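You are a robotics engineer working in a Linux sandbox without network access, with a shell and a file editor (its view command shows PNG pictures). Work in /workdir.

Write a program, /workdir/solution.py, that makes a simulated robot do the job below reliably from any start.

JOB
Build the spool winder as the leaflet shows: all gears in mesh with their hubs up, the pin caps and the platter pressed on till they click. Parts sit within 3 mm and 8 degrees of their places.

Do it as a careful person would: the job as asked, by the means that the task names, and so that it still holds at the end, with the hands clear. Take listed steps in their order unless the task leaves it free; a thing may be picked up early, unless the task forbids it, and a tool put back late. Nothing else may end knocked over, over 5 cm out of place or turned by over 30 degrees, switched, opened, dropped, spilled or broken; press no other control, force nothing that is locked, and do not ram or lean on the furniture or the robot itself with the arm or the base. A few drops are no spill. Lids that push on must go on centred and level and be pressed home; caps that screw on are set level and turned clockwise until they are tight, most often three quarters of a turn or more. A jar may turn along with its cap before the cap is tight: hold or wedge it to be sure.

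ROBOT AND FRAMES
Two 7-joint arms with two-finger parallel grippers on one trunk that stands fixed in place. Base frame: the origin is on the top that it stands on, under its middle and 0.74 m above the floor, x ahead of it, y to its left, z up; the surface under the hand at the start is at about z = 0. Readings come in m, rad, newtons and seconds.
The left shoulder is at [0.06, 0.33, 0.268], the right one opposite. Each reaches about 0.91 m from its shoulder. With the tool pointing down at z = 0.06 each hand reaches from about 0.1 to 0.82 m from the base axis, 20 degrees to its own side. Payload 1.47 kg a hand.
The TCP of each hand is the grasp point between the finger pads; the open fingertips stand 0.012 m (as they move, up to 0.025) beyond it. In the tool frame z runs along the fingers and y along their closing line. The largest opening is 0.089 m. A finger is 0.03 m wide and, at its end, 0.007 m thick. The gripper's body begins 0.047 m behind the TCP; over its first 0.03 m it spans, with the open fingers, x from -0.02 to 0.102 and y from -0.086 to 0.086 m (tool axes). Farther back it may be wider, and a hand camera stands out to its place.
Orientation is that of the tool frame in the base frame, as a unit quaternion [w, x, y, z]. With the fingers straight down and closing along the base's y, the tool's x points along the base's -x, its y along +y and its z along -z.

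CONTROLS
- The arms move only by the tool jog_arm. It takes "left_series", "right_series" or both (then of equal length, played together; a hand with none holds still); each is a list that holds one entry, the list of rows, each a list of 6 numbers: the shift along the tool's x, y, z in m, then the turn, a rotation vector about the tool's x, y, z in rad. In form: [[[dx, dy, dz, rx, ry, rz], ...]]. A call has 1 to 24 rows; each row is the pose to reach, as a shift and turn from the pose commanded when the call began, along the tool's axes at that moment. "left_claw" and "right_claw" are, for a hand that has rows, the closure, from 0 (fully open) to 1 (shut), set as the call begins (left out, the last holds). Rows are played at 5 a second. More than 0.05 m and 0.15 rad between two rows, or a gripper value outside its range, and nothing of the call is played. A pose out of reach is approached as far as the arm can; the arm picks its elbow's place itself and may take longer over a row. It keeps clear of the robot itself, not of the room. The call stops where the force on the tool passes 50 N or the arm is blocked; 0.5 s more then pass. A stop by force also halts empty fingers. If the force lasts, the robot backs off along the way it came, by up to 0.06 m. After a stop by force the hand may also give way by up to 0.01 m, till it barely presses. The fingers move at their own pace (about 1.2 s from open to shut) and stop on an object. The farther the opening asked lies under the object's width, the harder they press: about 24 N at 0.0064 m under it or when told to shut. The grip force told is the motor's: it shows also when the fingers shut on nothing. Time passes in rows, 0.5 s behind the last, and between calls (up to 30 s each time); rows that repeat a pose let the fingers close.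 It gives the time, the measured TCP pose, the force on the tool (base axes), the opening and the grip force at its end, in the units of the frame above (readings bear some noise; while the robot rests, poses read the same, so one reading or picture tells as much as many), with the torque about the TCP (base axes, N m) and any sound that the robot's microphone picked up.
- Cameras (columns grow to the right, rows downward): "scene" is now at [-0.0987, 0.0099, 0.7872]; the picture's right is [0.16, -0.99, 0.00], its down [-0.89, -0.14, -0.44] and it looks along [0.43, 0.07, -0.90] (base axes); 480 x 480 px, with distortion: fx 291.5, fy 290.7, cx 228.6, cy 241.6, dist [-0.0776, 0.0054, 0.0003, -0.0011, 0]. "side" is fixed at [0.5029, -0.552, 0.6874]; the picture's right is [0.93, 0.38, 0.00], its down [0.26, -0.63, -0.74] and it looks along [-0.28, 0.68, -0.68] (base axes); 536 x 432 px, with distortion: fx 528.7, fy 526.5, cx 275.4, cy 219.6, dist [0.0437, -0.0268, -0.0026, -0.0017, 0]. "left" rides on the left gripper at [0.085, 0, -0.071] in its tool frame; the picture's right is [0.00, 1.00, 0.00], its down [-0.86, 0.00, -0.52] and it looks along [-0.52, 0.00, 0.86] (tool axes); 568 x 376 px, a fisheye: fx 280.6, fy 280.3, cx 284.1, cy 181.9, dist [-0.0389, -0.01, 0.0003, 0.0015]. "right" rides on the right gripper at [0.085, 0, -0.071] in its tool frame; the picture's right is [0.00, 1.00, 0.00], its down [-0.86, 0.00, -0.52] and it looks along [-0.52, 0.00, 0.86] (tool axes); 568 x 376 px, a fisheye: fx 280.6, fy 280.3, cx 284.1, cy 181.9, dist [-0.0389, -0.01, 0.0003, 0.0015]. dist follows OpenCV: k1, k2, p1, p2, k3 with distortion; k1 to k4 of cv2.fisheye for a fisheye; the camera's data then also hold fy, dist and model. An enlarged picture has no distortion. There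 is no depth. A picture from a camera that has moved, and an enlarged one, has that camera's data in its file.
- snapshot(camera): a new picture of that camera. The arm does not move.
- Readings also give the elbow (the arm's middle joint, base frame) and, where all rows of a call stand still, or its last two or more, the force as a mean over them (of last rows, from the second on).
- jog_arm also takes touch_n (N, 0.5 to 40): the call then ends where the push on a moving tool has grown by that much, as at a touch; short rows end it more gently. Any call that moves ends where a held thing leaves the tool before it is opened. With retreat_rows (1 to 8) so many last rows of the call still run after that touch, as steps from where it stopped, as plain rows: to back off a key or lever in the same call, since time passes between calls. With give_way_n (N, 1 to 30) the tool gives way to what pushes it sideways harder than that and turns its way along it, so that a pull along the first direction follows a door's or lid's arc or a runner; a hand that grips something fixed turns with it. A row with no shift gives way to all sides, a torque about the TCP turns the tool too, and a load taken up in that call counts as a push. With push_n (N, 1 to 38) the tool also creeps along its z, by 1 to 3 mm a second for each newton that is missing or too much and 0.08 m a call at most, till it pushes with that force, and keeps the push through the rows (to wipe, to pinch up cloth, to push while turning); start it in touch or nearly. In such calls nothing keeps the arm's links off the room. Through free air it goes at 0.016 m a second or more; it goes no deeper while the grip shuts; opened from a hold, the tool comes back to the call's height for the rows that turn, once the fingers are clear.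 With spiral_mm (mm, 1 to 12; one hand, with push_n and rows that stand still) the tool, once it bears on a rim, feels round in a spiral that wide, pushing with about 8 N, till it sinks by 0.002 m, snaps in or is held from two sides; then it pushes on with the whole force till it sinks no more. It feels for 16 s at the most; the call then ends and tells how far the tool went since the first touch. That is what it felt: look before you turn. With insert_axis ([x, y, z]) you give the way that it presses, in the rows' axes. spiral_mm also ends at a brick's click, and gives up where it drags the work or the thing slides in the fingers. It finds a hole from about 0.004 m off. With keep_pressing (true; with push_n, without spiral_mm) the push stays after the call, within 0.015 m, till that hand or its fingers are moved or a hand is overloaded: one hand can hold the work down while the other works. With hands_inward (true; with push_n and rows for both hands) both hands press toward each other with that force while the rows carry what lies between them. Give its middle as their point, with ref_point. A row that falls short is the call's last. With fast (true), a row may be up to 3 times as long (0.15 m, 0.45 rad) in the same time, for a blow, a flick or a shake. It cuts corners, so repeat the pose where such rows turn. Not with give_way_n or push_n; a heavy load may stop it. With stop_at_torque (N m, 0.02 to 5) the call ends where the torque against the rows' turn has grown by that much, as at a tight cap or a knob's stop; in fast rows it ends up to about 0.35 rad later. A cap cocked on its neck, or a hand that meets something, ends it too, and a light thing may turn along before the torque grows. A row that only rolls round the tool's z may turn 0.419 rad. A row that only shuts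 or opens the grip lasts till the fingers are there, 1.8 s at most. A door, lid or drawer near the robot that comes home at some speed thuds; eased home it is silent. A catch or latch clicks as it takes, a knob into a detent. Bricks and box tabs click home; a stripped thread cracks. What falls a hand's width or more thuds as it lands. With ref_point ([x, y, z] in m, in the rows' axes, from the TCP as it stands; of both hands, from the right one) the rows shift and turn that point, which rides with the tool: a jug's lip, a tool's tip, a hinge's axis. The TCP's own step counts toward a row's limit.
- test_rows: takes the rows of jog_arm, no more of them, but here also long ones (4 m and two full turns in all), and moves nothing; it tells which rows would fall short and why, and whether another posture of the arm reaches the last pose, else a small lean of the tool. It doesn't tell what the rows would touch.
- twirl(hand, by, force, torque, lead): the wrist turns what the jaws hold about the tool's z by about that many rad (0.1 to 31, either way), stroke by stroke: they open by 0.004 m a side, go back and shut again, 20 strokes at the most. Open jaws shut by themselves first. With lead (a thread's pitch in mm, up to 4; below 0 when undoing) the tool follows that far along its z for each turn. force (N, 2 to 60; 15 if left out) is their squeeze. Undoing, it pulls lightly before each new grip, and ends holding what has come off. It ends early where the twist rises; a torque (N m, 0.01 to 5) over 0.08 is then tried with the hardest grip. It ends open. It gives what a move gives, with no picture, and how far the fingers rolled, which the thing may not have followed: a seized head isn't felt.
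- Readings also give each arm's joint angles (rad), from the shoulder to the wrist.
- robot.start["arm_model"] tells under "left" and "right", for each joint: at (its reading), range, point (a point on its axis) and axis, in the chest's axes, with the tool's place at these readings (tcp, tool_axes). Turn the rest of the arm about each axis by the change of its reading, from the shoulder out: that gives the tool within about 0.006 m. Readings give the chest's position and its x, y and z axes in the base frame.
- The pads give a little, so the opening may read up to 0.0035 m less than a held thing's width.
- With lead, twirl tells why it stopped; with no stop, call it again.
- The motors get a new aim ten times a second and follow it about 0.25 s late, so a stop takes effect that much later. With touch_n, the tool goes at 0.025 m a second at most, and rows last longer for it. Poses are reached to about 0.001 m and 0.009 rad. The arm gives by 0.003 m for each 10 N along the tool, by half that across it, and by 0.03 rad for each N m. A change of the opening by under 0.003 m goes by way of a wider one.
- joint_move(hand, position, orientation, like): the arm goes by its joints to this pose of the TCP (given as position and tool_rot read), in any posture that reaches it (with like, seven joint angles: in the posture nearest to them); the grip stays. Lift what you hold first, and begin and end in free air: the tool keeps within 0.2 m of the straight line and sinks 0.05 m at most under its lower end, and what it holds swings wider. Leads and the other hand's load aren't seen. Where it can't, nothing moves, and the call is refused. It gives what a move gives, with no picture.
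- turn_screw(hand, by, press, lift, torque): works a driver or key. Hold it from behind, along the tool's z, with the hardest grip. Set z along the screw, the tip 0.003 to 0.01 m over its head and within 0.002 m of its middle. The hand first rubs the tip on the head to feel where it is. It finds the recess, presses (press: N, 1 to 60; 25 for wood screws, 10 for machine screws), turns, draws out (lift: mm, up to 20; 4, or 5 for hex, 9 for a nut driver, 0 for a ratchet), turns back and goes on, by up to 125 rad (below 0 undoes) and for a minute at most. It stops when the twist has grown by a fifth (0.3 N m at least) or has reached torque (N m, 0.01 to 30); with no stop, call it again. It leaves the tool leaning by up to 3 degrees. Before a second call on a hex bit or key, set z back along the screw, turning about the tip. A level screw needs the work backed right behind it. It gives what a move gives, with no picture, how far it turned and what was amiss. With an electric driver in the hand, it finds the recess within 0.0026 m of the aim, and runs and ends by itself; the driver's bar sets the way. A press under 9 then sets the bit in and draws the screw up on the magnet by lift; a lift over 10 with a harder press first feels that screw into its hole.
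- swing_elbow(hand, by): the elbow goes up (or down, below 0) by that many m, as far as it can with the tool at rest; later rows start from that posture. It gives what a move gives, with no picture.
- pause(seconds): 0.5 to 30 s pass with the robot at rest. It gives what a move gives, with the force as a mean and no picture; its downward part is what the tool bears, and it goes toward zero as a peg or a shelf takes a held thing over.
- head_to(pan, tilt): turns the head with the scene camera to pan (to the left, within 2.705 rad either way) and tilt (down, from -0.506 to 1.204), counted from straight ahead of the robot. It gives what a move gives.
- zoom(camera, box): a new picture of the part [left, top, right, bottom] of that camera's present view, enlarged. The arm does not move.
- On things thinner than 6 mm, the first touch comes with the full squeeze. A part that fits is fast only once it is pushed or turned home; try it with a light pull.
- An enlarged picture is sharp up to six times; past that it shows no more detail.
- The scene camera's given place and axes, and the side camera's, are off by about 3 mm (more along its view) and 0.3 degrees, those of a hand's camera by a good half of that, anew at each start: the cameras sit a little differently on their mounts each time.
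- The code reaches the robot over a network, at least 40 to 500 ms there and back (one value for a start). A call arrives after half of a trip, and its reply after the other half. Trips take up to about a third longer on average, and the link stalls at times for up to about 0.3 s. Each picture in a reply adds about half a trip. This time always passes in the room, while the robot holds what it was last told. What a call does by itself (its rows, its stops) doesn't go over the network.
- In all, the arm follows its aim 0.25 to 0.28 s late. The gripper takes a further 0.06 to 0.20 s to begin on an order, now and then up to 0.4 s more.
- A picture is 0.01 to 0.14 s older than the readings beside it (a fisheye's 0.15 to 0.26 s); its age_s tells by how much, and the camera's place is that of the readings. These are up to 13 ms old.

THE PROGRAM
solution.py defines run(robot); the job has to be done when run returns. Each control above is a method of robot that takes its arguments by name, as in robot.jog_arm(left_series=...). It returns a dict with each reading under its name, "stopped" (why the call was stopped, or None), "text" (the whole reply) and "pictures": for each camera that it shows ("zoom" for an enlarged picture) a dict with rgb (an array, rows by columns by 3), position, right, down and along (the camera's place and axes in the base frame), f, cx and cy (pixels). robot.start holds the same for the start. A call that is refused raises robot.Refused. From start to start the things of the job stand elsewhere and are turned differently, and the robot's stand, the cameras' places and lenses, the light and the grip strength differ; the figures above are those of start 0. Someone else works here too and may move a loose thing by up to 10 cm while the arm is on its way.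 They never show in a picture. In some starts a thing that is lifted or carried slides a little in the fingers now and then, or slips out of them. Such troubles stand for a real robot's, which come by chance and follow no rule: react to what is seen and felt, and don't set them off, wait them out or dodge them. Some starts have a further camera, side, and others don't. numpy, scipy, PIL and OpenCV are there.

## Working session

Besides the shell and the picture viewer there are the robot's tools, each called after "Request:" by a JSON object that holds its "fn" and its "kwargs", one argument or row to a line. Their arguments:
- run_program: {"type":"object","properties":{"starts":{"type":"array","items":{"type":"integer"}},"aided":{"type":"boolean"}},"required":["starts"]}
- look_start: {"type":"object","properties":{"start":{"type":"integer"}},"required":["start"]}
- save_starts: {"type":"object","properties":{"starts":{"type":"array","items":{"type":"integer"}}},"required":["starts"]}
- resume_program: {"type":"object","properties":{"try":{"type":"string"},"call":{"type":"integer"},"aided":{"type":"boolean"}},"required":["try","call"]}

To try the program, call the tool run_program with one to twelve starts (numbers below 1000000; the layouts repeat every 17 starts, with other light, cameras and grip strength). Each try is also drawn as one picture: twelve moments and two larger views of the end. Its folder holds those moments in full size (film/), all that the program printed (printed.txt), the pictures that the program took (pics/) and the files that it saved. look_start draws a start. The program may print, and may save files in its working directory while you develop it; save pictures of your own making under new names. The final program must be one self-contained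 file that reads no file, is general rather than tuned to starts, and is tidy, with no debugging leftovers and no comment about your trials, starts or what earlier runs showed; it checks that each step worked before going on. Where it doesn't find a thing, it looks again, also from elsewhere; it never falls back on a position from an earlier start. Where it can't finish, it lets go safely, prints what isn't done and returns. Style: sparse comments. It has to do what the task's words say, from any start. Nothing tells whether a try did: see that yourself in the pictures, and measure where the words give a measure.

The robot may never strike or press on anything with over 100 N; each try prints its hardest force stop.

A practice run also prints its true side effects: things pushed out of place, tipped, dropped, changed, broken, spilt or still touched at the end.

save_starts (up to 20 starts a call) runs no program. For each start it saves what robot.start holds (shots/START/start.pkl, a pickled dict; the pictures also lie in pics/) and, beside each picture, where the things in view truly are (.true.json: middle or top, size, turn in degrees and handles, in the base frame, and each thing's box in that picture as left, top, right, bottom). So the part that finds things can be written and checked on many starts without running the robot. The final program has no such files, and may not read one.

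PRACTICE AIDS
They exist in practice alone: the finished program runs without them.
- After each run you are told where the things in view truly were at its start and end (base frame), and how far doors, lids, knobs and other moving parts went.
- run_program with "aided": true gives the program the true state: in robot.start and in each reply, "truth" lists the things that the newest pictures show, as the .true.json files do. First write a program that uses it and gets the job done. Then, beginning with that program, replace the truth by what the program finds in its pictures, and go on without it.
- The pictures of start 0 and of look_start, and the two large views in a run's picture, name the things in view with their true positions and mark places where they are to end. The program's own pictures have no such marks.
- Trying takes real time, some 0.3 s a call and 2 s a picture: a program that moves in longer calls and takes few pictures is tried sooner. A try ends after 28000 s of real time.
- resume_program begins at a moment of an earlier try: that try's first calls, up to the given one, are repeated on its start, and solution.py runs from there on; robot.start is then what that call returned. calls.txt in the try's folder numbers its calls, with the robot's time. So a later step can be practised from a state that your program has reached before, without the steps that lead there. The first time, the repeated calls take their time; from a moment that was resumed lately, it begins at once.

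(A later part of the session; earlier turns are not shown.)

```bash
cd /workdir && cat src/30_kin.py src/40_arm.py
```

```text
# ---------------------------------------------------------------- the arms' build

SHOULDERS = {"left": np.array([0.06, 0.33, 0.268]), "right": np.array([0.06, -0.33, 0.268])}
AHEAD = np.array([0.35, 0.2, 0])
UPPER_ARM, FOREARM, HAND = np.array([[0.0525, 0, 0.293], [-0.0775, 0, 0.3425], [-0.076, 0, 0.2468]])
LOWEST = np.array([-3.054, -2.025, -3.054, -0.052, -3.054, -1.658, -3.054])
HIGHEST = np.array([3.054, 2.059, 3.054, 3.159, 3.054, 3.107, 3.054])
CAMERA = shift([0.085, 0, -0.071]) @ turn(-Y * 0.5436) @ turn(Z * np.pi / 2)
PARKED = np.array([0, -0.7, 0, 1.7, 0, 1.6, 0])
ASIDE = np.array([-0.9, -0.2, 0, 1.2, 0, 1.0, 0])
WIDEST = 0.089
LINK_BALLS = [MM * np.array([(0, -70, 0, 66)]),
              MM * np.array([(0, -55, 70, 62), (0, 0, 110, 62), (10, 0, 200, 62), (52, 0, 293, 66)]),
              MM * np.array([(0, 72, 0, 68), (-55, 58, 45, 60), (-77, 0, 100, 58), (-77, 0, 180, 52),
                             (-77, 0, 260, 58), (-77, 0, 342, 68)]),
              MM * np.array([(-76, 0, -10, 57), (-76, 0, 60, 52)])]


def fingertip(opening):
    """How far the fingertips stand beyond the TCP."""
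    return np.interp(opening, [0, 0.02, 0.05, 0.07, WIDEST], [0.0245, 0.024, 0.0215, 0.0175, 0.012])


def postures(shoulder, pose):
    """Joint angles that reach a tool pose, a row for each way to swing the wrist round; nan if there are none."""
    swing, branch = np.array(list(product(np.radians(np.arange(-160, 161, 20)), (1, -1)))).T
    q7 = wrap(bearing(origin(pose) - shoulder) - bearing(pose[:3, 1]) - np.pi / 2 + swing)
    wrist = Rotation.from_matrix(pose[:3, :3]) * Rotation.from_rotvec(np.outer(np.pi - q7, Z))
    span = origin(pose) - wrist.apply(HAND) - shoulder
    cos4 = (norm(span) ** 2 - norm(UPPER_ARM) ** 2 - norm(FOREARM) ** 2) / (2 * norm(UPPER_ARM) * norm(FOREARM))
    q4 = np.arccos(np.clip(cos4, -1, 1)) + np.arctan2(*UPPER_ARM[::2]) - np.arctan2(*FOREARM[::2])
    in_forearm = Rotation.from_rotvec(np.outer(-q4, Y)).apply(UPPER_ARM) + FOREARM
    in_wrist = wrist.inv().apply(span)
    cos6 = in_forearm[:, 2] / norm(in_wrist[:, ::2])
    q6 = wrap(np.arctan2(-in_wrist[:, 0], in_wrist[:, 2]) + branch * np.arccos(np.clip(cos6, -1, 1)))
    q5 = wrap(bearing(in_forearm) - bearing(Rotation.from_rotvec(np.outer(q6, Y)).apply(in_wrist)))
    upper = (wrist * Rotation.from_euler("YZY", -np.c_[q6, q5, q4])).as_matrix()
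    lean = np.where(upper[:, 2, :1] > 0, -1, 1)
    q2 = lean[:, 0] * np.arccos(np.clip(upper[:, 2, 2], -1, 1))
    q = np.c_[bearing(lean * upper[:, :, 2]), q2, -bearing(-lean * upper[:, 2]), q4, q5, q6, q7]
    q[(abs(cos4) > 1) | (abs(cos6) > 1) | (q < LOWEST + 0.06).any(1) | (q > HIGHEST - 0.06).any(1)] = np.nan
    return q


def hand_balls(opening):
    """Balls (x, y, z, radius) that cover the hand, in the tool's frame."""
    y, tip = opening / 2 / MM, fingertip(opening) / MM
    half = [(x, y + 4, tip - z, 4.5) for x in (-11, 0, 11) for z in (4, 14, 25, 36)]
    half += [(0, y + 7.5, tip - z, 8) for z in (15, 27, 39)]
    half += [(0, y + 22, tip - 55, 16), (0, 43 + 0.62 * y, -58, 16), (0, 22, -84, 36), (0, 18, -130, 42),
             (89, 10, -83, 24), (50, 10, -115, 22), (-32, 10, -101, 28)]
    return np.vstack([half, np.multiply(half, [1, -1, 1, 1])]) * MM


def links(shoulder, q):
    """Poses (posture, 4, 4) of the turret, the upper arm, the forearm, the wrist and the tool."""
    turret = Rotation.from_euler("Z", q[:, :1])
    upper = turret * Rotation.from_euler("YZ", q[:, 1:3])
    fore = upper * Rotation.from_euler("Y", q[:, 3:4])
    wrist = fore * Rotation.from_euler("ZY", q[:, 4:6])
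    tool = wrist * Rotation.from_euler("Z", q[:, 6:] - np.pi)
    poses = np.tile(shift(shoulder), (5, len(q), 1, 1))
    poses[..., :3, :3] = [frame.as_matrix() for frame in (turret, upper, fore, wrist, tool)]
    poses[2:, :, :3, 3] += np.cumsum([upper.apply(UPPER_ARM), fore.apply(FOREARM), wrist.apply(HAND)], 0)
    return poses


def tool_pose(shoulder, joints):
    return links(shoulder, joints[None])[-1, 0]


def arm_balls(shoulder, q, hand):
    """Centres (posture, ball, xyz) and radii of balls that cover an arm, from the shoulder out."""
    balls = [*LINK_BALLS, hand]
    centres = [link[:, None, :3, 3] + b[:, :3] @ link[:, :3, :3].swapaxes(1, 2) for link, b in zip(links(shoulder, q), balls)]
    return np.concatenate(centres, 1), np.vstack(balls)[:, 3]


def strain(q):
    """How awkward postures are: near a joint's limit, stretched out, or with wrist or elbow swung aside."""
    limits = np.exp(-np.minimum(q - LOWEST, HIGHEST - q) / 0.15).sum(-1)
    aside = np.sin(q[:, 4]) ** 2 + abs(q[:, 4]) + (np.sin(q[:, 1]) * q[:, 2]) ** 2
    return 3 * limits + 4 * np.exp(-(q[:, 3] - 0.4) / 0.2) + aside


def legs(start, end):
    """Stops on a joint path; the forearm rolls in short moves, since the wrist may pass its dead point."""
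    return np.linspace(start, end, 2 + int(abs(end - start)[4] / 0.4))


def is_direct(shoulder, stops):
    """Whether joint_move goes straight from stop to stop, without a detour or a posture of its own."""
    for start, end in zip(stops, stops[1:]):
        elbow, _, tool = links(shoulder, np.linspace(start, end, 12))[2:, :, :3, 3]
        stray = cdist(tool, np.linspace(tool[0], tool[-1], 20)).min(1).max()
        if stray > 0.16 or tool[:, 2].min() < tool[[0, -1], 2].min() - 0.03 or elbow[-1, 0] < -0.12:
            return False
    return True


# ---------------------------------------------------------------- obstacles, as distances from points


def outside(excess):
    return norm(np.maximum(excess, 0)) + np.minimum(excess.max(-1), 0)


def post(foot, radius, height):
    return lambda p: outside(np.stack([norm(p[..., :2] - foot[:2]) - radius, p[..., 2] - foot[2] - height], -1))


def box(pose, low, high):
    def distance(p):
        local = apply(inverse(pose), p)
        return outside(np.maximum(low - local, local - high))
    return distance


def cluster(centres, radii):
    return lambda p: (cdist(p.reshape(-1, 3), centres) - radii).min(1).reshape(p.shape[:-1])


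def column(shoulder):
    return post(shoulder * (1, 1, 0), 0.066, 0.34)


def resting_arm(shoulder, joints):
    centres, radii = arm_balls(shoulder, joints[None], np.array([(0.02, 0, -0.07, 0.11)]))
    return [column(shoulder), cluster(centres[0], radii)]


def own_gaps(shoulder, centres, radii):
    """Distances of an arm's balls from its own column and upper arm."""
    inner = len(LINK_BALLS[0]) + len(LINK_BALLS[1]) - 1
    apart = (norm(centres[:, :, None] - centres[:, None, :inner]) - radii[:inner]).min(-1)
    distances = np.minimum(column(shoulder)(centres), apart + 0.01)
    distances[:, :inner + 5] = 1
    return distances


MAST = [post(np.zeros(3), 0.05, 0.08), box(np.eye(4), (-0.1, -0.025, 0.085), (0.076, 0.025, 0.105)),
        box(np.eye(4), (-0.2, -0.025, 0.1), (0.02, 0.025, 0.7)), box(np.eye(4), (-0.25, -0.08, 0.7), (0, 0.08, 1))]
TABLE = box(np.eye(4), (-1, -2, -1), (2, 2, 0))


# ---------------------------------------------------------------- cameras and arms


class Camera:
    def __init__(self, robot, name):
        self.robot, self.name, self.lens = robot, name, robot.start["pictures"][name]
        self.pose = camera_pose(self.lens)

    def frame(self, point, radius):
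        """The box of the camera's picture that holds a ball, or None if its middle is out of view."""
        local = apply(inverse(self.pose), point)
        angle = np.arctan2(norm(local[:2]), local[2])
        spread = angle if self.lens.get("model") == "fisheye" else np.tan(angle)
        spread *= 1 + self.lens.get("dist", [0])[0] * spread**2
        middle = self.lens["f"] * spread * heading(bearing(local))[:2] + (self.lens["cx"], self.lens["cy"])
        half = self.lens["f"] * radius / (norm(local) if self.lens.get("model") == "fisheye" else local[2])
        size = np.shape(self.lens["rgb"])[1::-1]
        if angle > 1.1 or (middle < 0).any() or (middle > size).any():
            return None
        return [int(v) for v in (*np.maximum(middle - half, 0), *np.minimum(middle + half, size))]

    def look(self, point, radius, screens=()):
        frame = self.frame(point, radius)
        if frame is None:
            raise Trouble(f"the {self.name} camera does not see the place")
        picture = self.robot.zoom(camera=self.name, box=frame)["pictures"]["zoom"]
        pose = camera_pose(picture)
        pose[:3, 3] = origin(self.pose)
        return View(picture, pose, screens)


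class Arm:
    """One arm; load is the part that it holds, grasp that part's pose in the tool's frame and grip its width."""

    def __init__(self, robot, side):
        self.robot, self.side, self.camera = robot, side, Camera(robot, side)
        self.shoulder = SHOULDERS[side]
        self.senses = np.array([-1, 1, -1, 1, -1, 1, -1]) if side == "left" else np.ones(7)
        self.rest = ASIDE if side == "left" else PARKED
        self.load = self.grasp = self.grip = None
        self.sounds, self.height_errors = [], []
        self.read(robot.start)
        self.aim = self.pose

    def read(self, reply):
        self.pose = shift(reply[f"{self.side}_position"])
        self.pose[:3, :3] = Rotation.from_quat(np.roll(reply[f"{self.side}_tool_rot"], -1)).as_matrix()
        self.joints = self.senses * reply[f"{self.side}_joint angles"]
        self.opening = reply[f"{self.side}_gripper_width"]
        self.stopped = reply["stopped"]
        self.sounds += re.findall("snap|pop", str(reply.get("heard")))
        self.place_camera()
        if self.load and self.opening < self.grip - 4 * MM:
            name, self.load = self.load.shape.name, None
            raise Trouble(f"the {name} slipped out of the fingers")

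    def place_camera(self):
        self.camera.pose = shift(-Z * np.median(self.height_errors or 0)) @ self.pose @ CAMERA

    def swing(self, joints):
        goal = tool_pose(self.shoulder, joints)
        quaternion = np.roll(Rotation.from_matrix(goal[:3, :3]).as_quat(), 1)
        try:
            self.read(self.robot.joint_move(hand=self.side, position=origin(goal).tolist(),
                                            orientation=quaternion.tolist(), like=(self.senses * joints).tolist()))
        except self.robot.Refused as refusal:
            raise Refusal(f"the {self.side} arm could not move: {refusal}") from None
        self.aim = goal if self.is_at(goal) else self.pose
        self.expect(goal)
        if norm(np.diff(links(self.shoulder, np.array([joints, self.joints]))[..., 3], axis=1)).max() > 0.04:
            raise Trouble(f"the {self.side} arm took another posture")

    def jog(self, goal=None, step=0.03, rest=0, opening=None, **options):
        """Goes straight to a pose, then stands still for some rows."""
        goal = self.aim if goal is None else goal
        way = inverse(self.aim) @ goal
        row = np.r_[origin(way), rotvec_of(way)]
        count = int(np.clip(np.ceil(max(norm(row[:3]) / step, norm(row[3:]) / 0.1)), 1, 24 - rest))
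        options[f"{self.side}_series"] = [[(row * min(1, (k + 1) / count)).tolist() for k in range(count + rest)]]
        if opening is not None:
            options[f"{self.side}_claw"] = float(np.clip(1 - opening / WIDEST, 0, 1))
        try:
            self.read(self.robot.jog_arm(**options))
        except self.robot.Refused as refusal:
            raise Refusal(f"the {self.side} arm could not move: {refusal}") from None
        self.aim = goal if self.is_at(goal) and not self.stopped and "push_n" not in options else self.pose

    def move(self, goal, **options):
        self.jog(goal, **options)
        if not self.stopped and not self.is_at(goal):
            self.jog(goal, **options)
        self.expect(goal)

    def is_at(self, goal):
        miss = inverse(goal) @ self.pose
        return norm(origin(miss)) < 4 * MM and norm(rotvec_of(miss)) < 0.04

    def expect(self, goal):
        if not self.is_at(goal):
            raise Trouble(f"the {self.side} hand did not get to its place: {self.stopped or 'out of reach'}")

    def fingers(self):
        """Shape and pose of the fingers, for what they hide."""
        half = self.opening / 2 / MM
        pads = Block(product((half + 0.5, half + 10), (-15, 15), (0, 45)), 2)
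        pose = self.pose @ shift(Z * fingertip(self.opening)) @ turn(X * np.pi) @ turn(Z * np.pi / 2)
        return Shape("fingers", [pads], [(half + 18, 45)], (0, 0, 0)), pose
```

```bash
cd /workdir && cat src/45_find.py src/50_bench.py
```

```text
# ---------------------------------------------------------------- finding things

PAINT = {SUN: (41, 65, 0.6, 1), PLANET: (5, 28, 0.65, 1), RING: (208, 235, 0.55, 1), PLATTER: (105, 160, 0.4, 1),
         BUSH: (15, 120, 0.3, 1), CAP: (0, 360, 0, 0.3)}  # ranges of hue and saturation


def top_view(view, middle, radius, cell):
    """The points of a level square, with x along the rows, and the colours that the picture has there."""
    steps = np.arange(-radius, radius, cell)
    points = middle + steps[:, None, None] * X + steps[:, None] * Y
    return points, cv2.blur(sample(view.rgb, view.project(points)), (3, 3))


def warmth(rgb):
    return np.log((rgb[..., 0] + 1.0) / (rgb[..., 2] + 1.0))


def painted(shape, rgb):
    """Masks of where a top view may show a shape; grey has two, for a cold and for a warm light."""
    hue, saturation, value = cv2.split(cv2.cvtColor(rgb.astype(np.float32), cv2.COLOR_RGB2HSV))
    if shape is BASE:
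        return [(abs(warmth(rgb) - cast) < 0.17) & (saturation < 0.3) & (value > 20) for cast in (-0.07, 0.13)]
    low, high, pale, deep = PAINT[shape]
    mask = (low <= hue) & (hue <= high) & (pale <= saturation) & (saturation <= deep) & (value > 10)
    if shape in (BUSH, CAP):
        blue = (rgb[..., 2] + 5.0) / (cv2.medianBlur(rgb[..., 2], 45) + 5.0)
        mask &= blue < 0.7 if shape is BUSH else blue > 1.2
    return [mask]


def spots(view, shape, middle, radius):
    """Places on a level where there is a patch of a shape's colour and size, the likeliest first."""
    cell = MM if shape.radius < 0.03 else 3 * MM
    lift, size = (Z * DECK, 1.15 * DECK_HALF) if shape is BASE else (shape.middle, shape.reach)
    points, rgb = top_view(view, middle + lift, radius, cell)
    steps = np.arange(-int(1.4 * size / cell), int(1.4 * size / cell) + 1) * cell / size
    inner, outer = (np.hypot(steps[:, None], steps) < r for r in (1, 1.4))
    kernel = (2.0 * inner - outer) / inner.sum()
    score = np.max([cv2.filter2D(mask.astype(np.float32), -1, kernel) for mask in painted(shape, rgb)], 0)
    while score.max() > (0.3 if shape in (BASE, CAP) else 0.12):
        point = points.reshape(-1, 3)[score.argmax()]
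        score[norm(points - point) < 1.5 * size] = 0
        if view.shows(view.project(point), 0.7 * size / view.pixel_size(point)):
            yield point - lift


def patches(mask, points, least):
    """The points of each connected patch of a mask that has some cells at least, the largest first."""
    count, labels = cv2.connectedComponents(cv2.morphologyEx(mask.astype(np.uint8), cv2.MORPH_OPEN, np.ones((3, 3))))
    found = [points[labels == k] for k in range(1, count)]
    return sorted((patch for patch in found if len(patch) >= least), key=len, reverse=True)


class Room:
    """What bounds the work: the wall on the left, the leaflets behind the mat and other work on its right."""

    def __init__(self, view):
        points, rgb = top_view(view, AHEAD, 0.62, 2.5 * MM)
        x, y = points[..., 0], points[..., 1]
        blue, brown = np.percentile(warmth(rgb)[(x > 0) & (x < 0.5) & (abs(y - 0.1) < 0.3)], (20, 85))
        tone = (warmth(rgb) - blue) / (brown - blue + 1e-9)
        rows = np.flatnonzero((tone[:, abs(y[0] - 0.1) < 0.3] < 0.2).mean(1) > 0.4)
        across = np.median(tone[rows[len(rows) // 3:]], 0) if len(rows) else np.zeros(len(y))
        wood = y[0, across > 0.72]
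        if not (wood < AHEAD[1]).any() or not (wood > AHEAD[1]).any():
            raise Trouble("the mat was not found")
        self.near, self.far = x[rows[[0, -1]], 0]
        self.right, self.left = wood[wood < AHEAD[1]].max(), wood[wood > AHEAD[1]].min()
        fall = (across[:-6] - across[6:]) * (y[0, :-6] > self.left)
        self.wall = y[0, 3 + np.argmax(fall > 0.6 * fall.max())] - 5 * MM
        self.obstacles = [wall(self.wall)]

        clutter = (tone < 0.72) & (y < self.wall - 0.02) & (rgb.max(-1) > 0)
        self.obstacles += map(leaflet, patches(clutter & (abs(x - self.far - 0.07) < 0.063), points, 600))
        beside = (y < self.right - 0.06) & (x > self.near + 0.01) & (x < self.far - 0.01) & (rgb.max(-1) > 0)
        if beside.any():
            odd = norm(np.log((rgb + 5.0) / (np.median(rgb[beside], 0) + 5))) > 0.6
            self.obstacles += [cluster(patch[::7] + Z * 0.025, 0.015) for patch in patches(beside & odd, points, 12)]

    def is_free(self, point):
        """Whether a part of this kit may lie there."""
        fixed = [*self.obstacles, MAST[0], *map(column, SHOULDERS.values())]
        return point[1] > self.right - 0.12 and all(obstacle(point + Z * 0.015) > 5 * MM for obstacle in fixed)


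def wall(y):
    return box(np.eye(4), (-1, y, 0), (2, 2, 2))


def leaflet(patch):
    """The obstacle that a sheet makes which stands on the near edge of a patch and leans away."""
    foot = patch[patch[:, 0] < patch[:, 0].min() + 0.045]
    return box(shift(X * foot[:, 0].min()) @ turn(Y * 0.55), (0, foot[:, 1].min(), 0), (0.3, foot[:, 1].max(), 0.33))


# ---------------------------------------------------------------- what stands where, and ways round it

HOVER = 0.17

Stance = namedtuple("Stance", "cost arm goal joints")


def above(goal):
    return goal @ shift(-Z * max(HOVER - goal[2, 3], 0.03))


def cheapest(stances):
    return min(stances, key=lambda stance: stance.cost)


def nearest(poses, pose):
    return min(poses, key=lambda other: norm(origin(other) - origin(pose)) + 0.05 * abs(other - pose)[:3, :3].sum())


class Part:
    def __init__(self, shape, pose):
        self.shape, self.pose = shape, pose

    def middle(self):
        return apply(self.pose, self.shape.middle)

    def obstacles(self):
        if self.shape is BASE:
            deck = box(self.pose, (-DECK_HALF, -DECK_HALF, 0), (DECK_HALF, DECK_HALF, DECK))
            plug = box(self.pose, (0, -0.05, 0), (DECK_HALF + 10 * MM, 0.05, 0.04))
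            return [deck, plug] + [post(pin, 4 * MM, PIN_TOP) for pin in apply(self.pose, PINS)]
        if tilt_of(self.pose) > 0.2:
            return [cluster([self.middle()], self.shape.reach)]
        return [post(origin(self.pose), radius, height) for radius, height in self.shape.bulk]

    def distance(self, points):
        return np.min([obstacle(points) for obstacle in self.obstacles()], 0)


class Bench:
    """The arms and the things on the table. The poses of fitted parts are kept in the base's frame."""

    def __init__(self, robot):
        self.arms = [Arm(robot, side) for side in SHOULDERS]
        self.base, self.loose, self.fitted = None, [], []
        self.random, self.whim = np.random.default_rng(0), 0.0
        # Until the room is seen, the arms stay high and within their own width.
        self.bounds = [wall(SHOULDERS["left"][1] + 0.16), box(np.eye(4), (0.45, -2, 0), (2, 2, 0.28))]

    def things(self):
        built = [Part(part.shape, self.base.pose @ part.pose) for part in self.fitted]
        return self.loose + built + ([self.base] if self.base else [])

    def other(self, arm):
        return self.arms[arm is self.arms[0]]

    def gaps(self, arm, q, hand, ignore=None):
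        """The room (obstacle, posture) left round an arm, in units of a comfortable distance."""
        obstacles = [TABLE, *MAST, *self.bounds, *resting_arm(self.other(arm).shoulder, self.other(arm).rest)]
        obstacles += [thing.distance for thing in self.things() if thing is not ignore]
        centres, radii = arm_balls(arm.shoulder, q, hand)
        distances = np.array([own_gaps(arm.shoulder, centres, radii)] + [obstacle(centres) for obstacle in obstacles])
        return ((distances - radii) / (3 * MM + radii / 4)).min(-1)

    def stance(self, arm, goals, opening, ignore=None):
        """The easiest of some tool poses to come down to, with the joint angles from which to do so."""
        options = []
        for goal in goals:
            low, high = postures(arm.shoulder, goal), postures(arm.shoulder, above(goal))
            options += [(goal, a, b) for a, b in zip(low, high) if abs(a - b)[3:].max() < 1]
        if not options:
            return Stance(np.inf, arm, None, None)
        goals, low, high = map(np.array, zip(*options))
        cost = strain(low) + strain(high) + 0.1 * norm(high - arm.joints) + self.whim * self.random.random(len(goals))
        cost += 4 * np.arccos(np.minimum(-goals[:, 2, 2], 1))
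        for q in (low, high):
            left = np.isfinite(cost)
            if left.any():
                gaps = self.gaps(arm, q[left], hand_balls(opening), ignore)
                cost[left] += np.where(gaps > 0, 6 * np.exp(-abs(gaps)), np.inf).sum(0)
        return Stance(cost.min(), arm, goals[cost.argmin()], high[cost.argmin()])

    def routes(self, arm, goal):
        """Yields lists of postures that lead clear of everything to a goal."""
        hand = hand_balls(arm.opening)
        if arm.load:
            rim = heading(np.arange(12) * np.pi / 6) * max(arm.load.shape.radius - 0.01, 0) + Z * 0.01
            hand = np.vstack([hand, np.c_[apply(arm.grasp, rim), np.full(12, 0.012)]])
        start = arm.joints
        needed = np.minimum(self.gaps(arm, np.array([start, goal]), hand).min(1) - 0.1, 1)

        def clear(a, b):
            path = np.linspace(a, b, 3 + int(abs(a - b).max() / 0.06))
            return is_direct(arm.shoulder, legs(a, b)) and (self.gaps(arm, path, hand).min(1) > needed).all()

        if clear(start, goal):
            yield legs(start, goal)[1:]
        for spread in np.linspace(0, 1, 300):
            blend = self.random.dirichlet([1, 1, 1]) @ [start, goal, PARKED]
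            via = np.clip(blend + self.random.normal(0, spread, 7), LOWEST + 0.2, HIGHEST - 0.2)
            if clear(start, via) and clear(via, goal):
                yield [*legs(start, via)[1:], *legs(via, goal)[1:]]

    def travel(self, arm, goal):
        for refusals in range(4):
            for route in islice(self.routes(arm, goal), refusals, refusals + 1):
                with suppress(Refusal):
                    for joints in route:
                        arm.swing(joints)
                    return
        raise Trouble(f"no way was found for the {arm.side} arm")

    def park(self, arm, joints):
        if abs(arm.joints - joints).max() > 0.3:
            self.travel(arm, joints)

    def approach(self, stance):
        if not np.isfinite(stance.cost):
            raise Trouble("no hand can get at the place")
        other = self.other(stance.arm)
        self.park(other, other.rest)
        self.travel(stance.arm, stance.joints)
```

```bash
cd /workdir && cat src/60_survey.py
```

```text
# ---------------------------------------------------------------- looking

KIT = [BASE, PLATTER, RING, SUN, *[PLANET] * 3, *[CAP] * 3, *[BUSH] * 3]
SURE = {BASE: 0.4, PLATTER: 0.3, RING: 0.28, SUN: 0.2, PLANET: 0.2, CAP: 0.36, BUSH: 0.3}  # quality of a true fit
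TILE = 0.18
TILES = [AHEAD + (x, y, 0) for y in (-0.13, 0.13, -0.39, 0.39) for x in (0.09, -0.19)]


class Scene(Bench):
    """Keeps what is known of the bench in step with the pictures."""

    def __init__(self, robot):
        super().__init__(robot)
        self.cameras = [Camera(robot, name) for name in ("scene", "side") if name in robot.start["pictures"]]
        self.cameras[1:1] = [arm.camera for arm in self.arms]
        self.room, self.base_known = None, False

    def look(self, camera, point, radius):
        screens = [(thing.shape, thing.pose) for thing in (self.things() if self.base_known else self.loose)]
        for arm in self.arms:
            screens += [arm.fingers()] + ([(arm.load.shape, arm.pose @ arm.grasp)] if arm.load else [])
        return camera.look(point, radius, screens)

    def missing(self):
        known = [part.shape for part in self.loose + self.fitted + [arm.load for arm in self.arms if arm.load]]
        known += [BASE] * self.base_known
        return [shape for shape in SURE if known.count(shape) < KIT.count(shape)]

    def stand_back(self):
        for arm in sorted(self.arms, key=lambda arm: arm.pose[2, 3]):
            self.park(arm, PARKED)

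    def see_room(self):
        self.stand_back()
        self.room = Room(self.cameras[0].look(AHEAD, 0.6))
        self.bounds = self.room.obstacles

    def survey(self):
        """Looks for what is missing: first as the arms stand, then with them drawn back, then from close by."""
        self.scan_table()
        if self.missing() and not any(arm.load for arm in self.arms if self.base_known):
            self.stand_back()
            for arm, opening in zip(self.arms, (WIDEST, 0)):
                if not arm.load:
                    arm.jog(opening=opening)
            self.scan_table()
        for middle in TILES:
            if self.missing() and not any(arm.load for arm in self.arms):
                with suppress(Trouble):
                    self.scan(self.peer_at(middle).camera, middle, TILE)

    def peer_at(self, point):
        """Brings a hand's camera to where it looks at a point; returns that arm."""
        goals = [downward(point + Z * 0.25 + heading(yaw) * 0.11, yaw) for yaw in np.arange(8) * np.pi / 4]
        stance = cheapest(self.stance(arm, goals, arm.opening) for arm in self.arms)
        self.approach(stance)
        return stance.arm

    def scan_table(self):
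        for camera, middle in product(self.cameras, [None, *TILES]):
            with suppress(Trouble):
                if middle is None and not self.base_known:
                    self.scan(camera, AHEAD, 0.45, [BASE])
                elif middle is not None and self.missing():
                    self.scan(camera, middle, TILE)

    def scan(self, camera, middle, radius, shapes=SURE):
        """Takes in the missing things that a camera shows on a part of the table."""
        view = self.look(camera, middle, radius)
        for shape in shapes:
            for point in spots(view, shape, middle, radius) if shape in self.missing() else ():
                if shape in self.missing() and self.has_room(shape, point):
                    with suppress(Trouble):
                        self.identify(camera, view, shape, point)

    def has_room(self, shape, point):
        others = self.things() if self.base_known else self.loose
        gaps = [thing.distance(point + Z * 5 * MM) for thing in others if thing.shape.radius >= shape.radius]
        return self.room.is_free(point) and min(gaps, default=1) > shape.radius / 2

    def identify(self, camera, view, shape, point):
        """Checks by its outline, and then in a closer picture, that a patch of colour is the thing sought."""
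        pose, quality = locate(view, shape, upright(point), 12 * MM + shape.radius / 8, min(shape.pitch / 2, np.pi / 4))
        if quality < 0.6 * SURE[shape]:
            return
        view = self.look(camera, apply(pose, shape.middle), max(1.3 * shape.reach, 0.1 * norm(origin(view.pose) - point)))
        turns = [pose @ turn(Z * k * np.pi / 2) for k in range(4 if shape is BASE else 1)]
        fits = [locate(view, shape, pose, 2 * MM, 0.03 if shape is BASE else None) for pose in turns]
        pose, quality = max(fits, key=lambda fit: fit[1] + (self.agreement(view, fit[0]) if shape is BASE else 0))
        if quality < SURE[shape] or not self.has_room(shape, origin(pose)):
            return
        pose[2, 3] = point[2]
        if shape is BASE:
            self.base, self.base_known = Part(shape, pose), True
        else:
            self.loose.append(Part(shape, pose))

    def agreement(self, view, base):
        """How well the parts fitted so far show on a base that stands like this."""
        return sum(refine(view, part.shape, base @ part.pose, leeway(part.shape, MM))[1] for part in self.fitted)

    def see_part(self, arm, part, span):
        view = self.look(arm.camera, part.middle(), part.shape.reach + span + 8 * MM)
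        pose, quality = locate(view, part.shape, part.pose, span)
        if quality < 0.8 * SURE[part.shape]:
            self.loose.remove(part)
            raise Trouble(f"the {part.shape.name} is no longer where it was")
        pose[2, 3] = part.pose[2, 3]
        part.pose = pose

    def see_base(self, arm, span):
        """Measures the base from close by; its known height also tells how high the camera sits."""
        view = self.look(arm.camera, apply(self.base.pose, Z * DECK), 0.1 + span)
        pose, quality = locate(view, BASE, self.base.pose, span, 0.04, 2 * MM)
        if quality < 0.8 * SURE[BASE]:
            self.base_known = False
            raise Trouble("the base is no longer where it was")
        arm.height_errors.append(np.median(arm.height_errors or 0) + pose[2, 3])
        arm.place_camera()
        view.pose[2, 3], pose[2, 3] = arm.camera.pose[2, 3], 0
        self.base.pose = refine(view, BASE, pose, leeway(BASE))[0]
        for part in self.fitted:
            if part.shape.pitch:
                pose, quality = locate(view, part.shape, self.base.pose @ part.pose, MM)
                if quality > SURE[part.shape]:
                    part.pose = inverse(self.base.pose) @ pose
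        return view

    def see_load(self, arm):
        shape, pose = arm.load.shape, arm.pose @ arm.grasp
        view = self.look(arm.camera, apply(pose, shape.middle), shape.reach + 12 * MM)
        pose = search(view, shape, pose, 6 * MM, shape.pitch / 4)
        pose, quality = refine(view, shape, pose, leeway(shape, 2 * MM, 2 * MM, 0.05))
        if quality < 0.7 * SURE[shape]:
            raise Trouble(f"the {shape.name} does not sit in the fingers as it did")
        arm.grasp = inverse(arm.pose) @ pose
```

```bash
cd /workdir && cat src/70_job.py
```

```text
# ---------------------------------------------------------------- the job

Step = namedtuple("Step", "shape seats entry")  # entry: the height at which the part meets what guides it
STEPS = [Step(SUN, [Z * DECK], 72 * MM), Step(BUSH, PINS + Z * DECK, PIN_TOP), Step(PLANET, PINS + Z * DECK, PIN_TOP),
         Step(CAP, PINS + Z * 75 * MM, PIN_TOP), Step(RING, [Z * DECK], 87 * MM), Step(PLATTER, [Z * 82 * MM], 88 * MM)]
YAWS = np.radians(np.arange(0, 360, 15))
ROOMY, SLACK = 12 * MM, 5 * MM  # how much wider than a part the fingers open to take it and to let it go
AWKWARD = 22  # the cost of a stance from which a detour is better


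def grips(shape, pose, leans=(0,)):
    """Tool poses that grip an upright part; a leaning hand holds it near the pads' lower corner."""
    poses = []
    for lean, yaw, side in product(leans, YAWS, {shape.grip_offset, -shape.grip_offset}):
        tips = downward(origin(pose) + Z * (shape.grip_height + 7 * MM * abs(np.sin(lean))), yaw, lean)
        poses.append(tips @ shift([8 * MM * np.sign(lean), side, -fingertip(shape.grip_width)]))
    return poses


def rise(arm):
    if arm.pose[2, 3] < HOVER - 0.015:
        arm.move(arm.aim @ shift(-Z * 0.02), step=5 * MM)
        arm.move(above(arm.aim), step=0.02)


def lower(arm, goal):
    """Feels down to a pose, over the bump of a bevel; returns how far short of it the tool stays."""
    for _ in range(3):
        before = arm.pose[2, 3]
        arm.jog(shift(-Z * 3 * MM) @ goal, step=2 * MM, touch_n=6)
        if arm.pose[2, 3] < goal[2, 3] + 1.5 * MM or arm.pose[2, 3] > before - MM:
            break
    return arm.pose[2, 3] - goal[2, 3]


def push_home(arm):
    for force in (8, 12, 18):
        if arm.sounds[-1:] != ["snap"]:
            arm.jog(rest=6, push_n=force)
    return arm.sounds[-1:] == ["snap"]


def let_go(arm):
    part, arm.load = arm.load, None
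    arm.jog(opening=arm.grip + SLACK)
    return part


class Builder(Scene):
    def build(self):
        setbacks = 0
        while step := self.next_step():
            try:
                if not self.room:
                    self.see_room()
                if self.missing():
                    self.survey()
                if not self.base_known:
                    raise Trouble("the base was not found")
                self.mount(self.fetch(step), step)
                setbacks = self.whim = 0
            except Trouble as trouble:
                print(f"{step.shape.name}: {trouble}")
                setbacks += 1
                if setbacks > 7:
                    return
                self.whim = setbacks - 1
                self.back_off(keep=setbacks % 2)

    def back_off(self, keep):
        for arm in self.arms:
            with suppress(Trouble):
                rise(arm)
                if arm.load and not keep:
                    self.set_down(arm, [arm])

    def free_seats(self, step):
        taken = [origin(part.pose) for part in self.fitted if part.shape is step.shape]
        return [seat for seat in step.seats if all(norm(seat - point) > 0.02 for point in taken)]

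    def next_step(self):
        return next((step for step in STEPS if self.free_seats(step)), None)

    def seat_yaws(self, shape):
        """The turns, in the base's frame, at which a part meshes, or has its windows over the caps."""
        def phase(kind):
            return np.angle(sum(np.exp(12j * yaw_of(part.pose)) for part in self.fitted if part.shape is kind)) / 12

        first = {PLANET: -phase(SUN), RING: phase(PLANET) / 3}.get(shape, 0) + shape.pitch / 2
        return first + np.arange(0, 6.28, shape.pitch) if shape.pitch else YAWS

    def places(self, step):
        return [self.base.pose @ upright(seat, yaw) for seat in self.free_seats(step) for yaw in self.seat_yaws(step.shape)]

    def fetch(self, step):
        """Gets a part into a hand that can mount it; returns that arm."""
        shape = step.shape
        for arm in self.arms:
            if arm.load:
                return arm
        goals = [grip for seat in self.free_seats(step) for grip in grips(shape, self.base.pose @ shift(seat))]
        mounting = {arm: self.stance(arm, goals, shape.grip_width + SLACK).cost for arm in self.arms}
        cost, part, stance = self.best_pick(shape, (0,), mounting)
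        if cost > min(mounting.values()) + AWKWARD:
            detour, *start = self.best_pick(shape, np.radians([0, -16, 16, -32, 32]), dict.fromkeys(self.arms, 0))
            if detour + min(mounting.values()) + AWKWARD / 3 < cost:
                self.set_down(self.pick(*start), [min(mounting, key=mounting.get)])
                cost, part, stance = self.best_pick(shape, (0,), mounting)
        return self.pick(part, stance)

    def best_pick(self, shape, leans, surcharges):
        options = []
        for part, (arm, surcharge) in product(self.loose, surcharges.items()):
            if part.shape is shape:
                stance = self.stance(arm, grips(shape, part.pose, leans), shape.grip_width + ROOMY, part)
                options.append((stance.cost + surcharge, part, stance))
        if not options:
            raise Trouble(f"no {shape.name} was found")
        return min(options, key=lambda option: option[0])

    def pick(self, part, stance):
        arm, shape, planned = stance.arm, part.shape, origin(part.pose)

        def goal():
            return shift(origin(part.pose) - planned) @ stance.goal

        self.approach(stance)
        self.see_part(arm, part, 12 * MM)
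        clear = shape.height - shape.grip_height + 8 * MM
        arm.move(goal() @ shift(-Z * clear), step=0.015, opening=shape.grip_width + ROOMY)
        self.see_part(arm, part, 3 * MM)
        arm.move(goal(), step=4 * MM, touch_n=5)
        arm.jog(opening=0)
        if abs(arm.opening - shape.grip_width) > 4 * MM:
            arm.jog(opening=shape.grip_width + ROOMY)
            raise Trouble(f"the fingers missed the {shape.name}")
        self.loose.remove(part)
        arm.load, arm.grasp, arm.grip = part, inverse(arm.pose) @ part.pose, arm.opening
        arm.move(above(arm.aim), step=0.02)
        return arm

    def set_down(self, arm, takers):
        """Stands the load on a free spot where one of some arms can take it up again."""
        shape, room = arm.load.shape, self.room
        grid = np.array(list(product(np.arange(room.near + 0.03, room.far - 0.02, 0.03),
                                     np.arange(room.right + 0.04, room.left - 0.03, 0.03), [0])))
        space = np.min([thing.distance(grid + Z * 5 * MM) for thing in self.things()], 0) - shape.radius
        options = []
        for point in grid[np.argsort(self.random.random(len(grid)) * 0.02 - np.minimum(space, 0.04))[:12]]:
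            stance = self.stance(arm, [upright(point, yaw) @ inverse(arm.grasp) for yaw in YAWS[::2]], arm.grip + SLACK)
            again = cheapest(self.stance(a, grips(shape, shift(point))[::3], shape.grip_width + ROOMY) for a in takers)
            options.append(stance._replace(cost=stance.cost + again.cost))
        stance = cheapest(options)
        place = stance.goal @ arm.grasp
        self.approach(stance)
        with suppress(Trouble):
            self.see_load(arm)
        arm.move(shift(Z * 0.015) @ place @ inverse(arm.grasp), step=0.015)
        arm.jog(shift(-Z * 0.022) @ arm.aim, step=2 * MM, touch_n=3)
        self.loose.append(Part(let_go(arm).shape, place))
        rise(arm)

    def mount(self, arm, step):
        shape = step.shape
        stance = self.stance(arm, [place @ inverse(arm.grasp) for place in self.places(step)], arm.grip + SLACK)
        self.approach(stance)
        place = self.line_up(arm, step, stance.goal @ arm.grasp, 10 * MM)
        for _ in range(3):
            place = self.line_up(arm, step, place, 3 * MM)
            arm.sounds.clear()
            if self.insert(arm, place):
                break
            arm.move(shift(Z * (step.entry + 6 * MM - (arm.pose @ arm.grasp)[2, 3])) @ arm.aim, step=4 * MM)
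        else:
            raise Trouble(f"the {shape.name} did not go on")
        part = Part(let_go(arm).shape, inverse(self.base.pose) @ place)
        if shape is PLATTER:
            self.press(arm, shape, place)
        rise(arm)
        self.confirm(arm, part)

    def line_up(self, arm, step, place, span):
        """Holds the load just over its place as the pictures now show both; returns that place."""
        self.see_base(arm, span)
        self.see_load(arm)
        place = nearest(self.places(step), place)
        if step.shape is PLATTER:
            place[:2, 3] = (self.base.pose @ self.fitted[-1].pose)[:2, 3]
        arm.move(shift(Z * (step.entry + 6 * MM - place[2, 3])) @ place @ inverse(arm.grasp), step=8 * MM, rest=1)
        return place

    def insert(self, arm, place):
        shape, goal = arm.load.shape, place @ inverse(arm.grasp)
        short = lower(arm, goal)
        if shape is CAP:
            return short < 4 * MM and push_home(arm)
        if shape is PLATTER:
            return short < 8 * MM
        for twist in np.array([0.25, -0.25, 0.5]) * shape.pitch if shape in (PLANET, RING) else ():
            if 3.5 * MM < short < 13 * MM:
                turned = turn_about(origin(place), Z * twist) @ goal
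                arm.move(shift(Z * (short + 2 * MM)) @ turned, step=2 * MM)
                short = lower(arm, turned)
        return short < 3.5 * MM

    def press(self, arm, shape, place):
        """Presses the middle of a part's top with the fingertips."""
        opening = 0.012
        top = downward(apply(place, Z * (shape.height + fingertip(opening))), yaw_of(arm.aim))
        arm.move(shift(Z * 0.012) @ top, step=8 * MM)
        arm.jog(opening=opening)
        lower(arm, top)
        push_home(arm)
        arm.move(shift(Z * 0.02) @ top, step=4 * MM)

    def confirm(self, arm, part):
        """Counts a part as fitted if it shows on its seat, and has clicked where it must."""
        shape = part.shape
        self.fitted.append(part)
        view = self.see_base(arm, 4 * MM)
        pose, quality = refine(view, shape, self.base.pose @ part.pose, leeway(shape, 0.3 * MM, 3 * MM))
        seated = quality > 0.5 * SURE[shape] and abs(pose[2, 3] - part.pose[2, 3]) < 3 * MM
        if not seated or shape in (CAP, PLATTER) and arm.sounds[-1:] != ["snap"]:
            self.fitted.remove(part)
            self.loose.append(Part(shape, pose))
            raise Trouble(f"the {shape.name} is not home")


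def run(robot):
    builder = Builder(robot)
    builder.build()
    builder.back_off(keep=False)
    for step in STEPS:
        if left := len(builder.free_seats(step)):
            print(f"not done: {left} x {step.shape.name}")
```

```bash
cd /workdir && cat dev/log.py && cat tools/lg.sh && cat build.sh && ls -la runs/019_start41 && cat runs/019_start41/printed.txt | tail -20 && tail -5 runs/019_start41/calls.txt
```

```text
# ======== dev logging
import pickle, re, time, traceback
np.set_printoptions(precision=2, suppress=True, linewidth=200)
LOGF = None; VIEWS = []; NOW = [0]; CALLS = [0]
def note(*a):
    global LOGF
    if LOGF is None: LOGF = open("log.txt", "w")
    print("%4d %5.0f" % (CALLS[0], NOW[0]), *a, file=LOGF, flush=True)
def ps(p): return "(%.1f %.1f %.1f y%.1f t%.1f)" % (*(origin(p) * 1e3), np.degrees(yaw_of(p)), np.degrees(tilt_of(p)))
class Spy:
    def __init__(s, robot): s._r = robot; s.start = robot.start; s.Refused = robot.Refused; s.truth = robot.start.get("truth")
    def __getattr__(s, name):
        def call(**kw):
            CALLS[0] += 1
            try: r = getattr(s._r, name)(**kw)
            except s._r.Refused as e: note(name, "REFUSED", e, np.array(kw.get("like", 0))); raise
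            if "truth" in r: s.truth = r["truth"]
            NOW[0] = r.get("time_s", NOW[0])
            side = kw.get("hand") or ("left" if "left_series" in kw else "right")
            if side + "_position" in r:
                rows = kw.get(side + "_series", [[[]]])[0]
                extra = {k: v for k, v in r.items() if "joints allow" not in k and not k.startswith(("left_", "right_", "chest", "head")) and k not in ("text", "truth", "pictures", "stopped", "time_s")}
                extra.update({k: v for k, v in r.items() if k.startswith(side) and "joints allow" not in k and "mean" not in k and k.split("_", 1)[-1] not in ("position", "tool_rot", "contact_force", "ft_torque", "gripper_width", "finger_force", "joint angles", "elbow")})
                note("  ", name[:5], side[0], len(rows), np.array(rows[-1][:3]) * 1e3, {k: round(v, 2) for k, v in kw.items() if isinstance(v, (int, float))} or "", "->", np.array(r[side + "_position"]) * 1e3, "F", r[side + "_contact_force"], "w", r[side + "_gripper_width"], r[side + "_finger_force"], "q", np.array(r[side + "_joint angles"]).round(1), "TOUCH" if "changed by as much" in (r["stopped"] or "") else r["stopped"] or "", {k: v for k, v in extra.items() if not k.startswith("stopped")} or "")
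                s.last = r
            return r
        return call
_refine = refine
def refine(view, shape, pose, spread):
    out, q = _refine(view, shape, pose, spread)
    if not hasattr(view, "marks"): view.marks = []; view.call = CALLS[0]; VIEWS.append(view)
    view.marks.append((shape.name, out, q, view.outline(shape, out)[1], view.pose))
    for v in VIEWS[:-12]: v.slopes.clear()
    if view.call and len(view.marks) < 12 and not QUIET[0]: note("   fit", shape.name, ps(out), "q%.2f" % q)
    return out, q
QUIET = [False]
def dump():
    pickle.dump([dict(call=v.call, png=cv2.imencode(".png", v.rgb[..., ::-1])[1] if SAVE_PNG else cv2.imencode(".jpg", v.rgb[..., ::-1], [1, 95])[1], pose=v.pose, f=v.focal, cx=v.centre[0], cy=v.centre[1], marks=v.marks, screens=[(s.name, s.radius, p) for s, p in v.screens]) for v in VIEWS], open("views.pkl", "wb"))
SAVE_PNG = False
_run = globals().get("run")
def run(robot):
    if robot.start.get("time_s", 1) > 0:
        st = dict(robot.pause(seconds=.5)); st["pictures"] = {}; T = {}
        for c in ("scene", "left", "right"):
            r = robot.snapshot(camera=c); st["pictures"].update(r["pictures"]); T.update({(t["name"], *np.round(t["centre"], 2)): t for t in r.get("truth", [])})
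        st["truth"] = list(T.values()); robot.start.clear(); robot.start.update(st); CALLS[0] = 4
    try: (globals().get("main") or _run)(Spy(robot))
    except Exception: traceback.print_exc(); note(traceback.format_exc())
    finally: dump(); print("calls", CALLS[0], "time", NOW[0], "cpu %.0f" % time.process_time())

NAMES = {"winder base": BASE, "sun gear": SUN, "bronze bush": BUSH, "planet gear": PLANET, "pin cap": CAP, "ring gear": RING, "spool platter": PLATTER}
_print = print
def print(*a, **k):
    if "file" not in k: note("!!", *a); a = ("[%d]" % CALLS[0], *a)
    _print(*a, **k)
def true(robot, shape, point):
    T = [t for t in robot.truth or [] if NAMES.get(t["name"]) is shape]
    if not T: return ""
    t = min(T, key=lambda t: norm(point - t["centre"])); return "TRUE %s y%s t%s z%s" % (np.array(t["centre"]) * 1e3, t["yaw"], t["tilt"], t["foot_top_z"][0])
def hook(cls, name, before=None, after=None):
    f = getattr(cls, name) if cls else globals()[name]
    def g(*a, **k):
        if before: before(*a)
        r = f(*a, **k)
        if after: after(r, *a)
        return r
    setattr(cls, name, g) if cls else globals().__setitem__(name, g)
def keep(v, *a):
    if not hasattr(v, "marks"): v.marks = []; v.call = CALLS[0]; VIEWS.append(v)
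def quiet(x): QUIET[0] = x
hook(Camera, "look", None, keep)
hook(Builder, "approach", lambda s, st: note("== approach", st.arm.side, "load" if st.arm.load else "", "%.1f" % st.cost, st.goal is not None and ps(st.goal), st.joints))
hook(Builder, "fetch", lambda s, step: note("=====", step.shape.name))
hook(Builder, "see_room", None, lambda r, s: note("== room", np.array([s.room.near, s.room.far, s.room.right, s.room.left, s.room.wall]) * 1e3))
hook(Builder, "survey", lambda s: (quiet(True), note("== survey for", [m.name for m in s.missing()])), lambda r, s: (quiet(False), note("== found", [(p.shape.name[:5], *(origin(p.pose) * 1e3).round().astype(int).tolist()) for p in s.loose], s.base and ps(s.base.pose), "missing", [m.name for m in s.missing()])))
hook(Builder, "see_load", lambda s, arm: note("   grasp0", ps(arm.grasp), true(arm.robot, arm.load.shape, origin(arm.pose))), lambda r, s, arm: note("   grasp ", ps(arm.grasp), apply(arm.pose @ arm.grasp, arm.load.shape.middle) * 1e3, true(arm.robot, arm.load.shape, origin(arm.pose))))
hook(None, "lower", None, lambda r, arm, goal: note("   short %.1f" % (r * 1e3), (origin(arm.pose) - origin(goal))[:2] * 1e3))
#!/bin/sh
# lg.sh START FROM TO [width] -> compact log of the newest try on a start
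f=$(ls -d /workdir/runs/*_start$1 | tail -1)
awk -v a=${2:-0} -v b=${3:-9999} '$1+0>=a && $1+0<=b' $f/log.txt | sed -E "s/ +/ /g; s/(left|right)_claw/c/; s/jog_a/j/; s/ 1 \[\] / /" | cut -c1-${4:-200}
#!/bin/sh
# ./build.sh [dev files...]
cd /workdir; cat src/*.py > solution.py
for f in "$@"; do cat dev/$f.py >> solution.py; done
python3 -m py_compile solution.py
total 1176
drwxr-xr-x  4 agent agent    4096 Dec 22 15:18 .
drwxr-xr-x 28 agent agent    4096 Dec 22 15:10 ..
-rw-r--r--  1 agent agent    4162 Jan  1  1970 calls.txt
drwxr-xr-x  2 agent agent    4096 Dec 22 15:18 film
-rw-r--r--  1 agent agent 1065887 Jan  1  1970 film.png
-rw-r--r--  1 agent agent   27829 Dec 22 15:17 log.txt
drwxr-xr-x  2 agent agent   12288 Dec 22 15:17 pics
-rw-r--r--  1 agent agent      47 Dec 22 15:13 printed.txt
-rw-r--r--  1 agent agent   62699 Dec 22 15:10 solution.py
[105] bush: the bush is no longer where it was
232 284.5 s jog_arm
233 284.6 s zoom
234 285.7 s zoom
235 287.4 s jog_arm
236 291.8 s jog_arm
```

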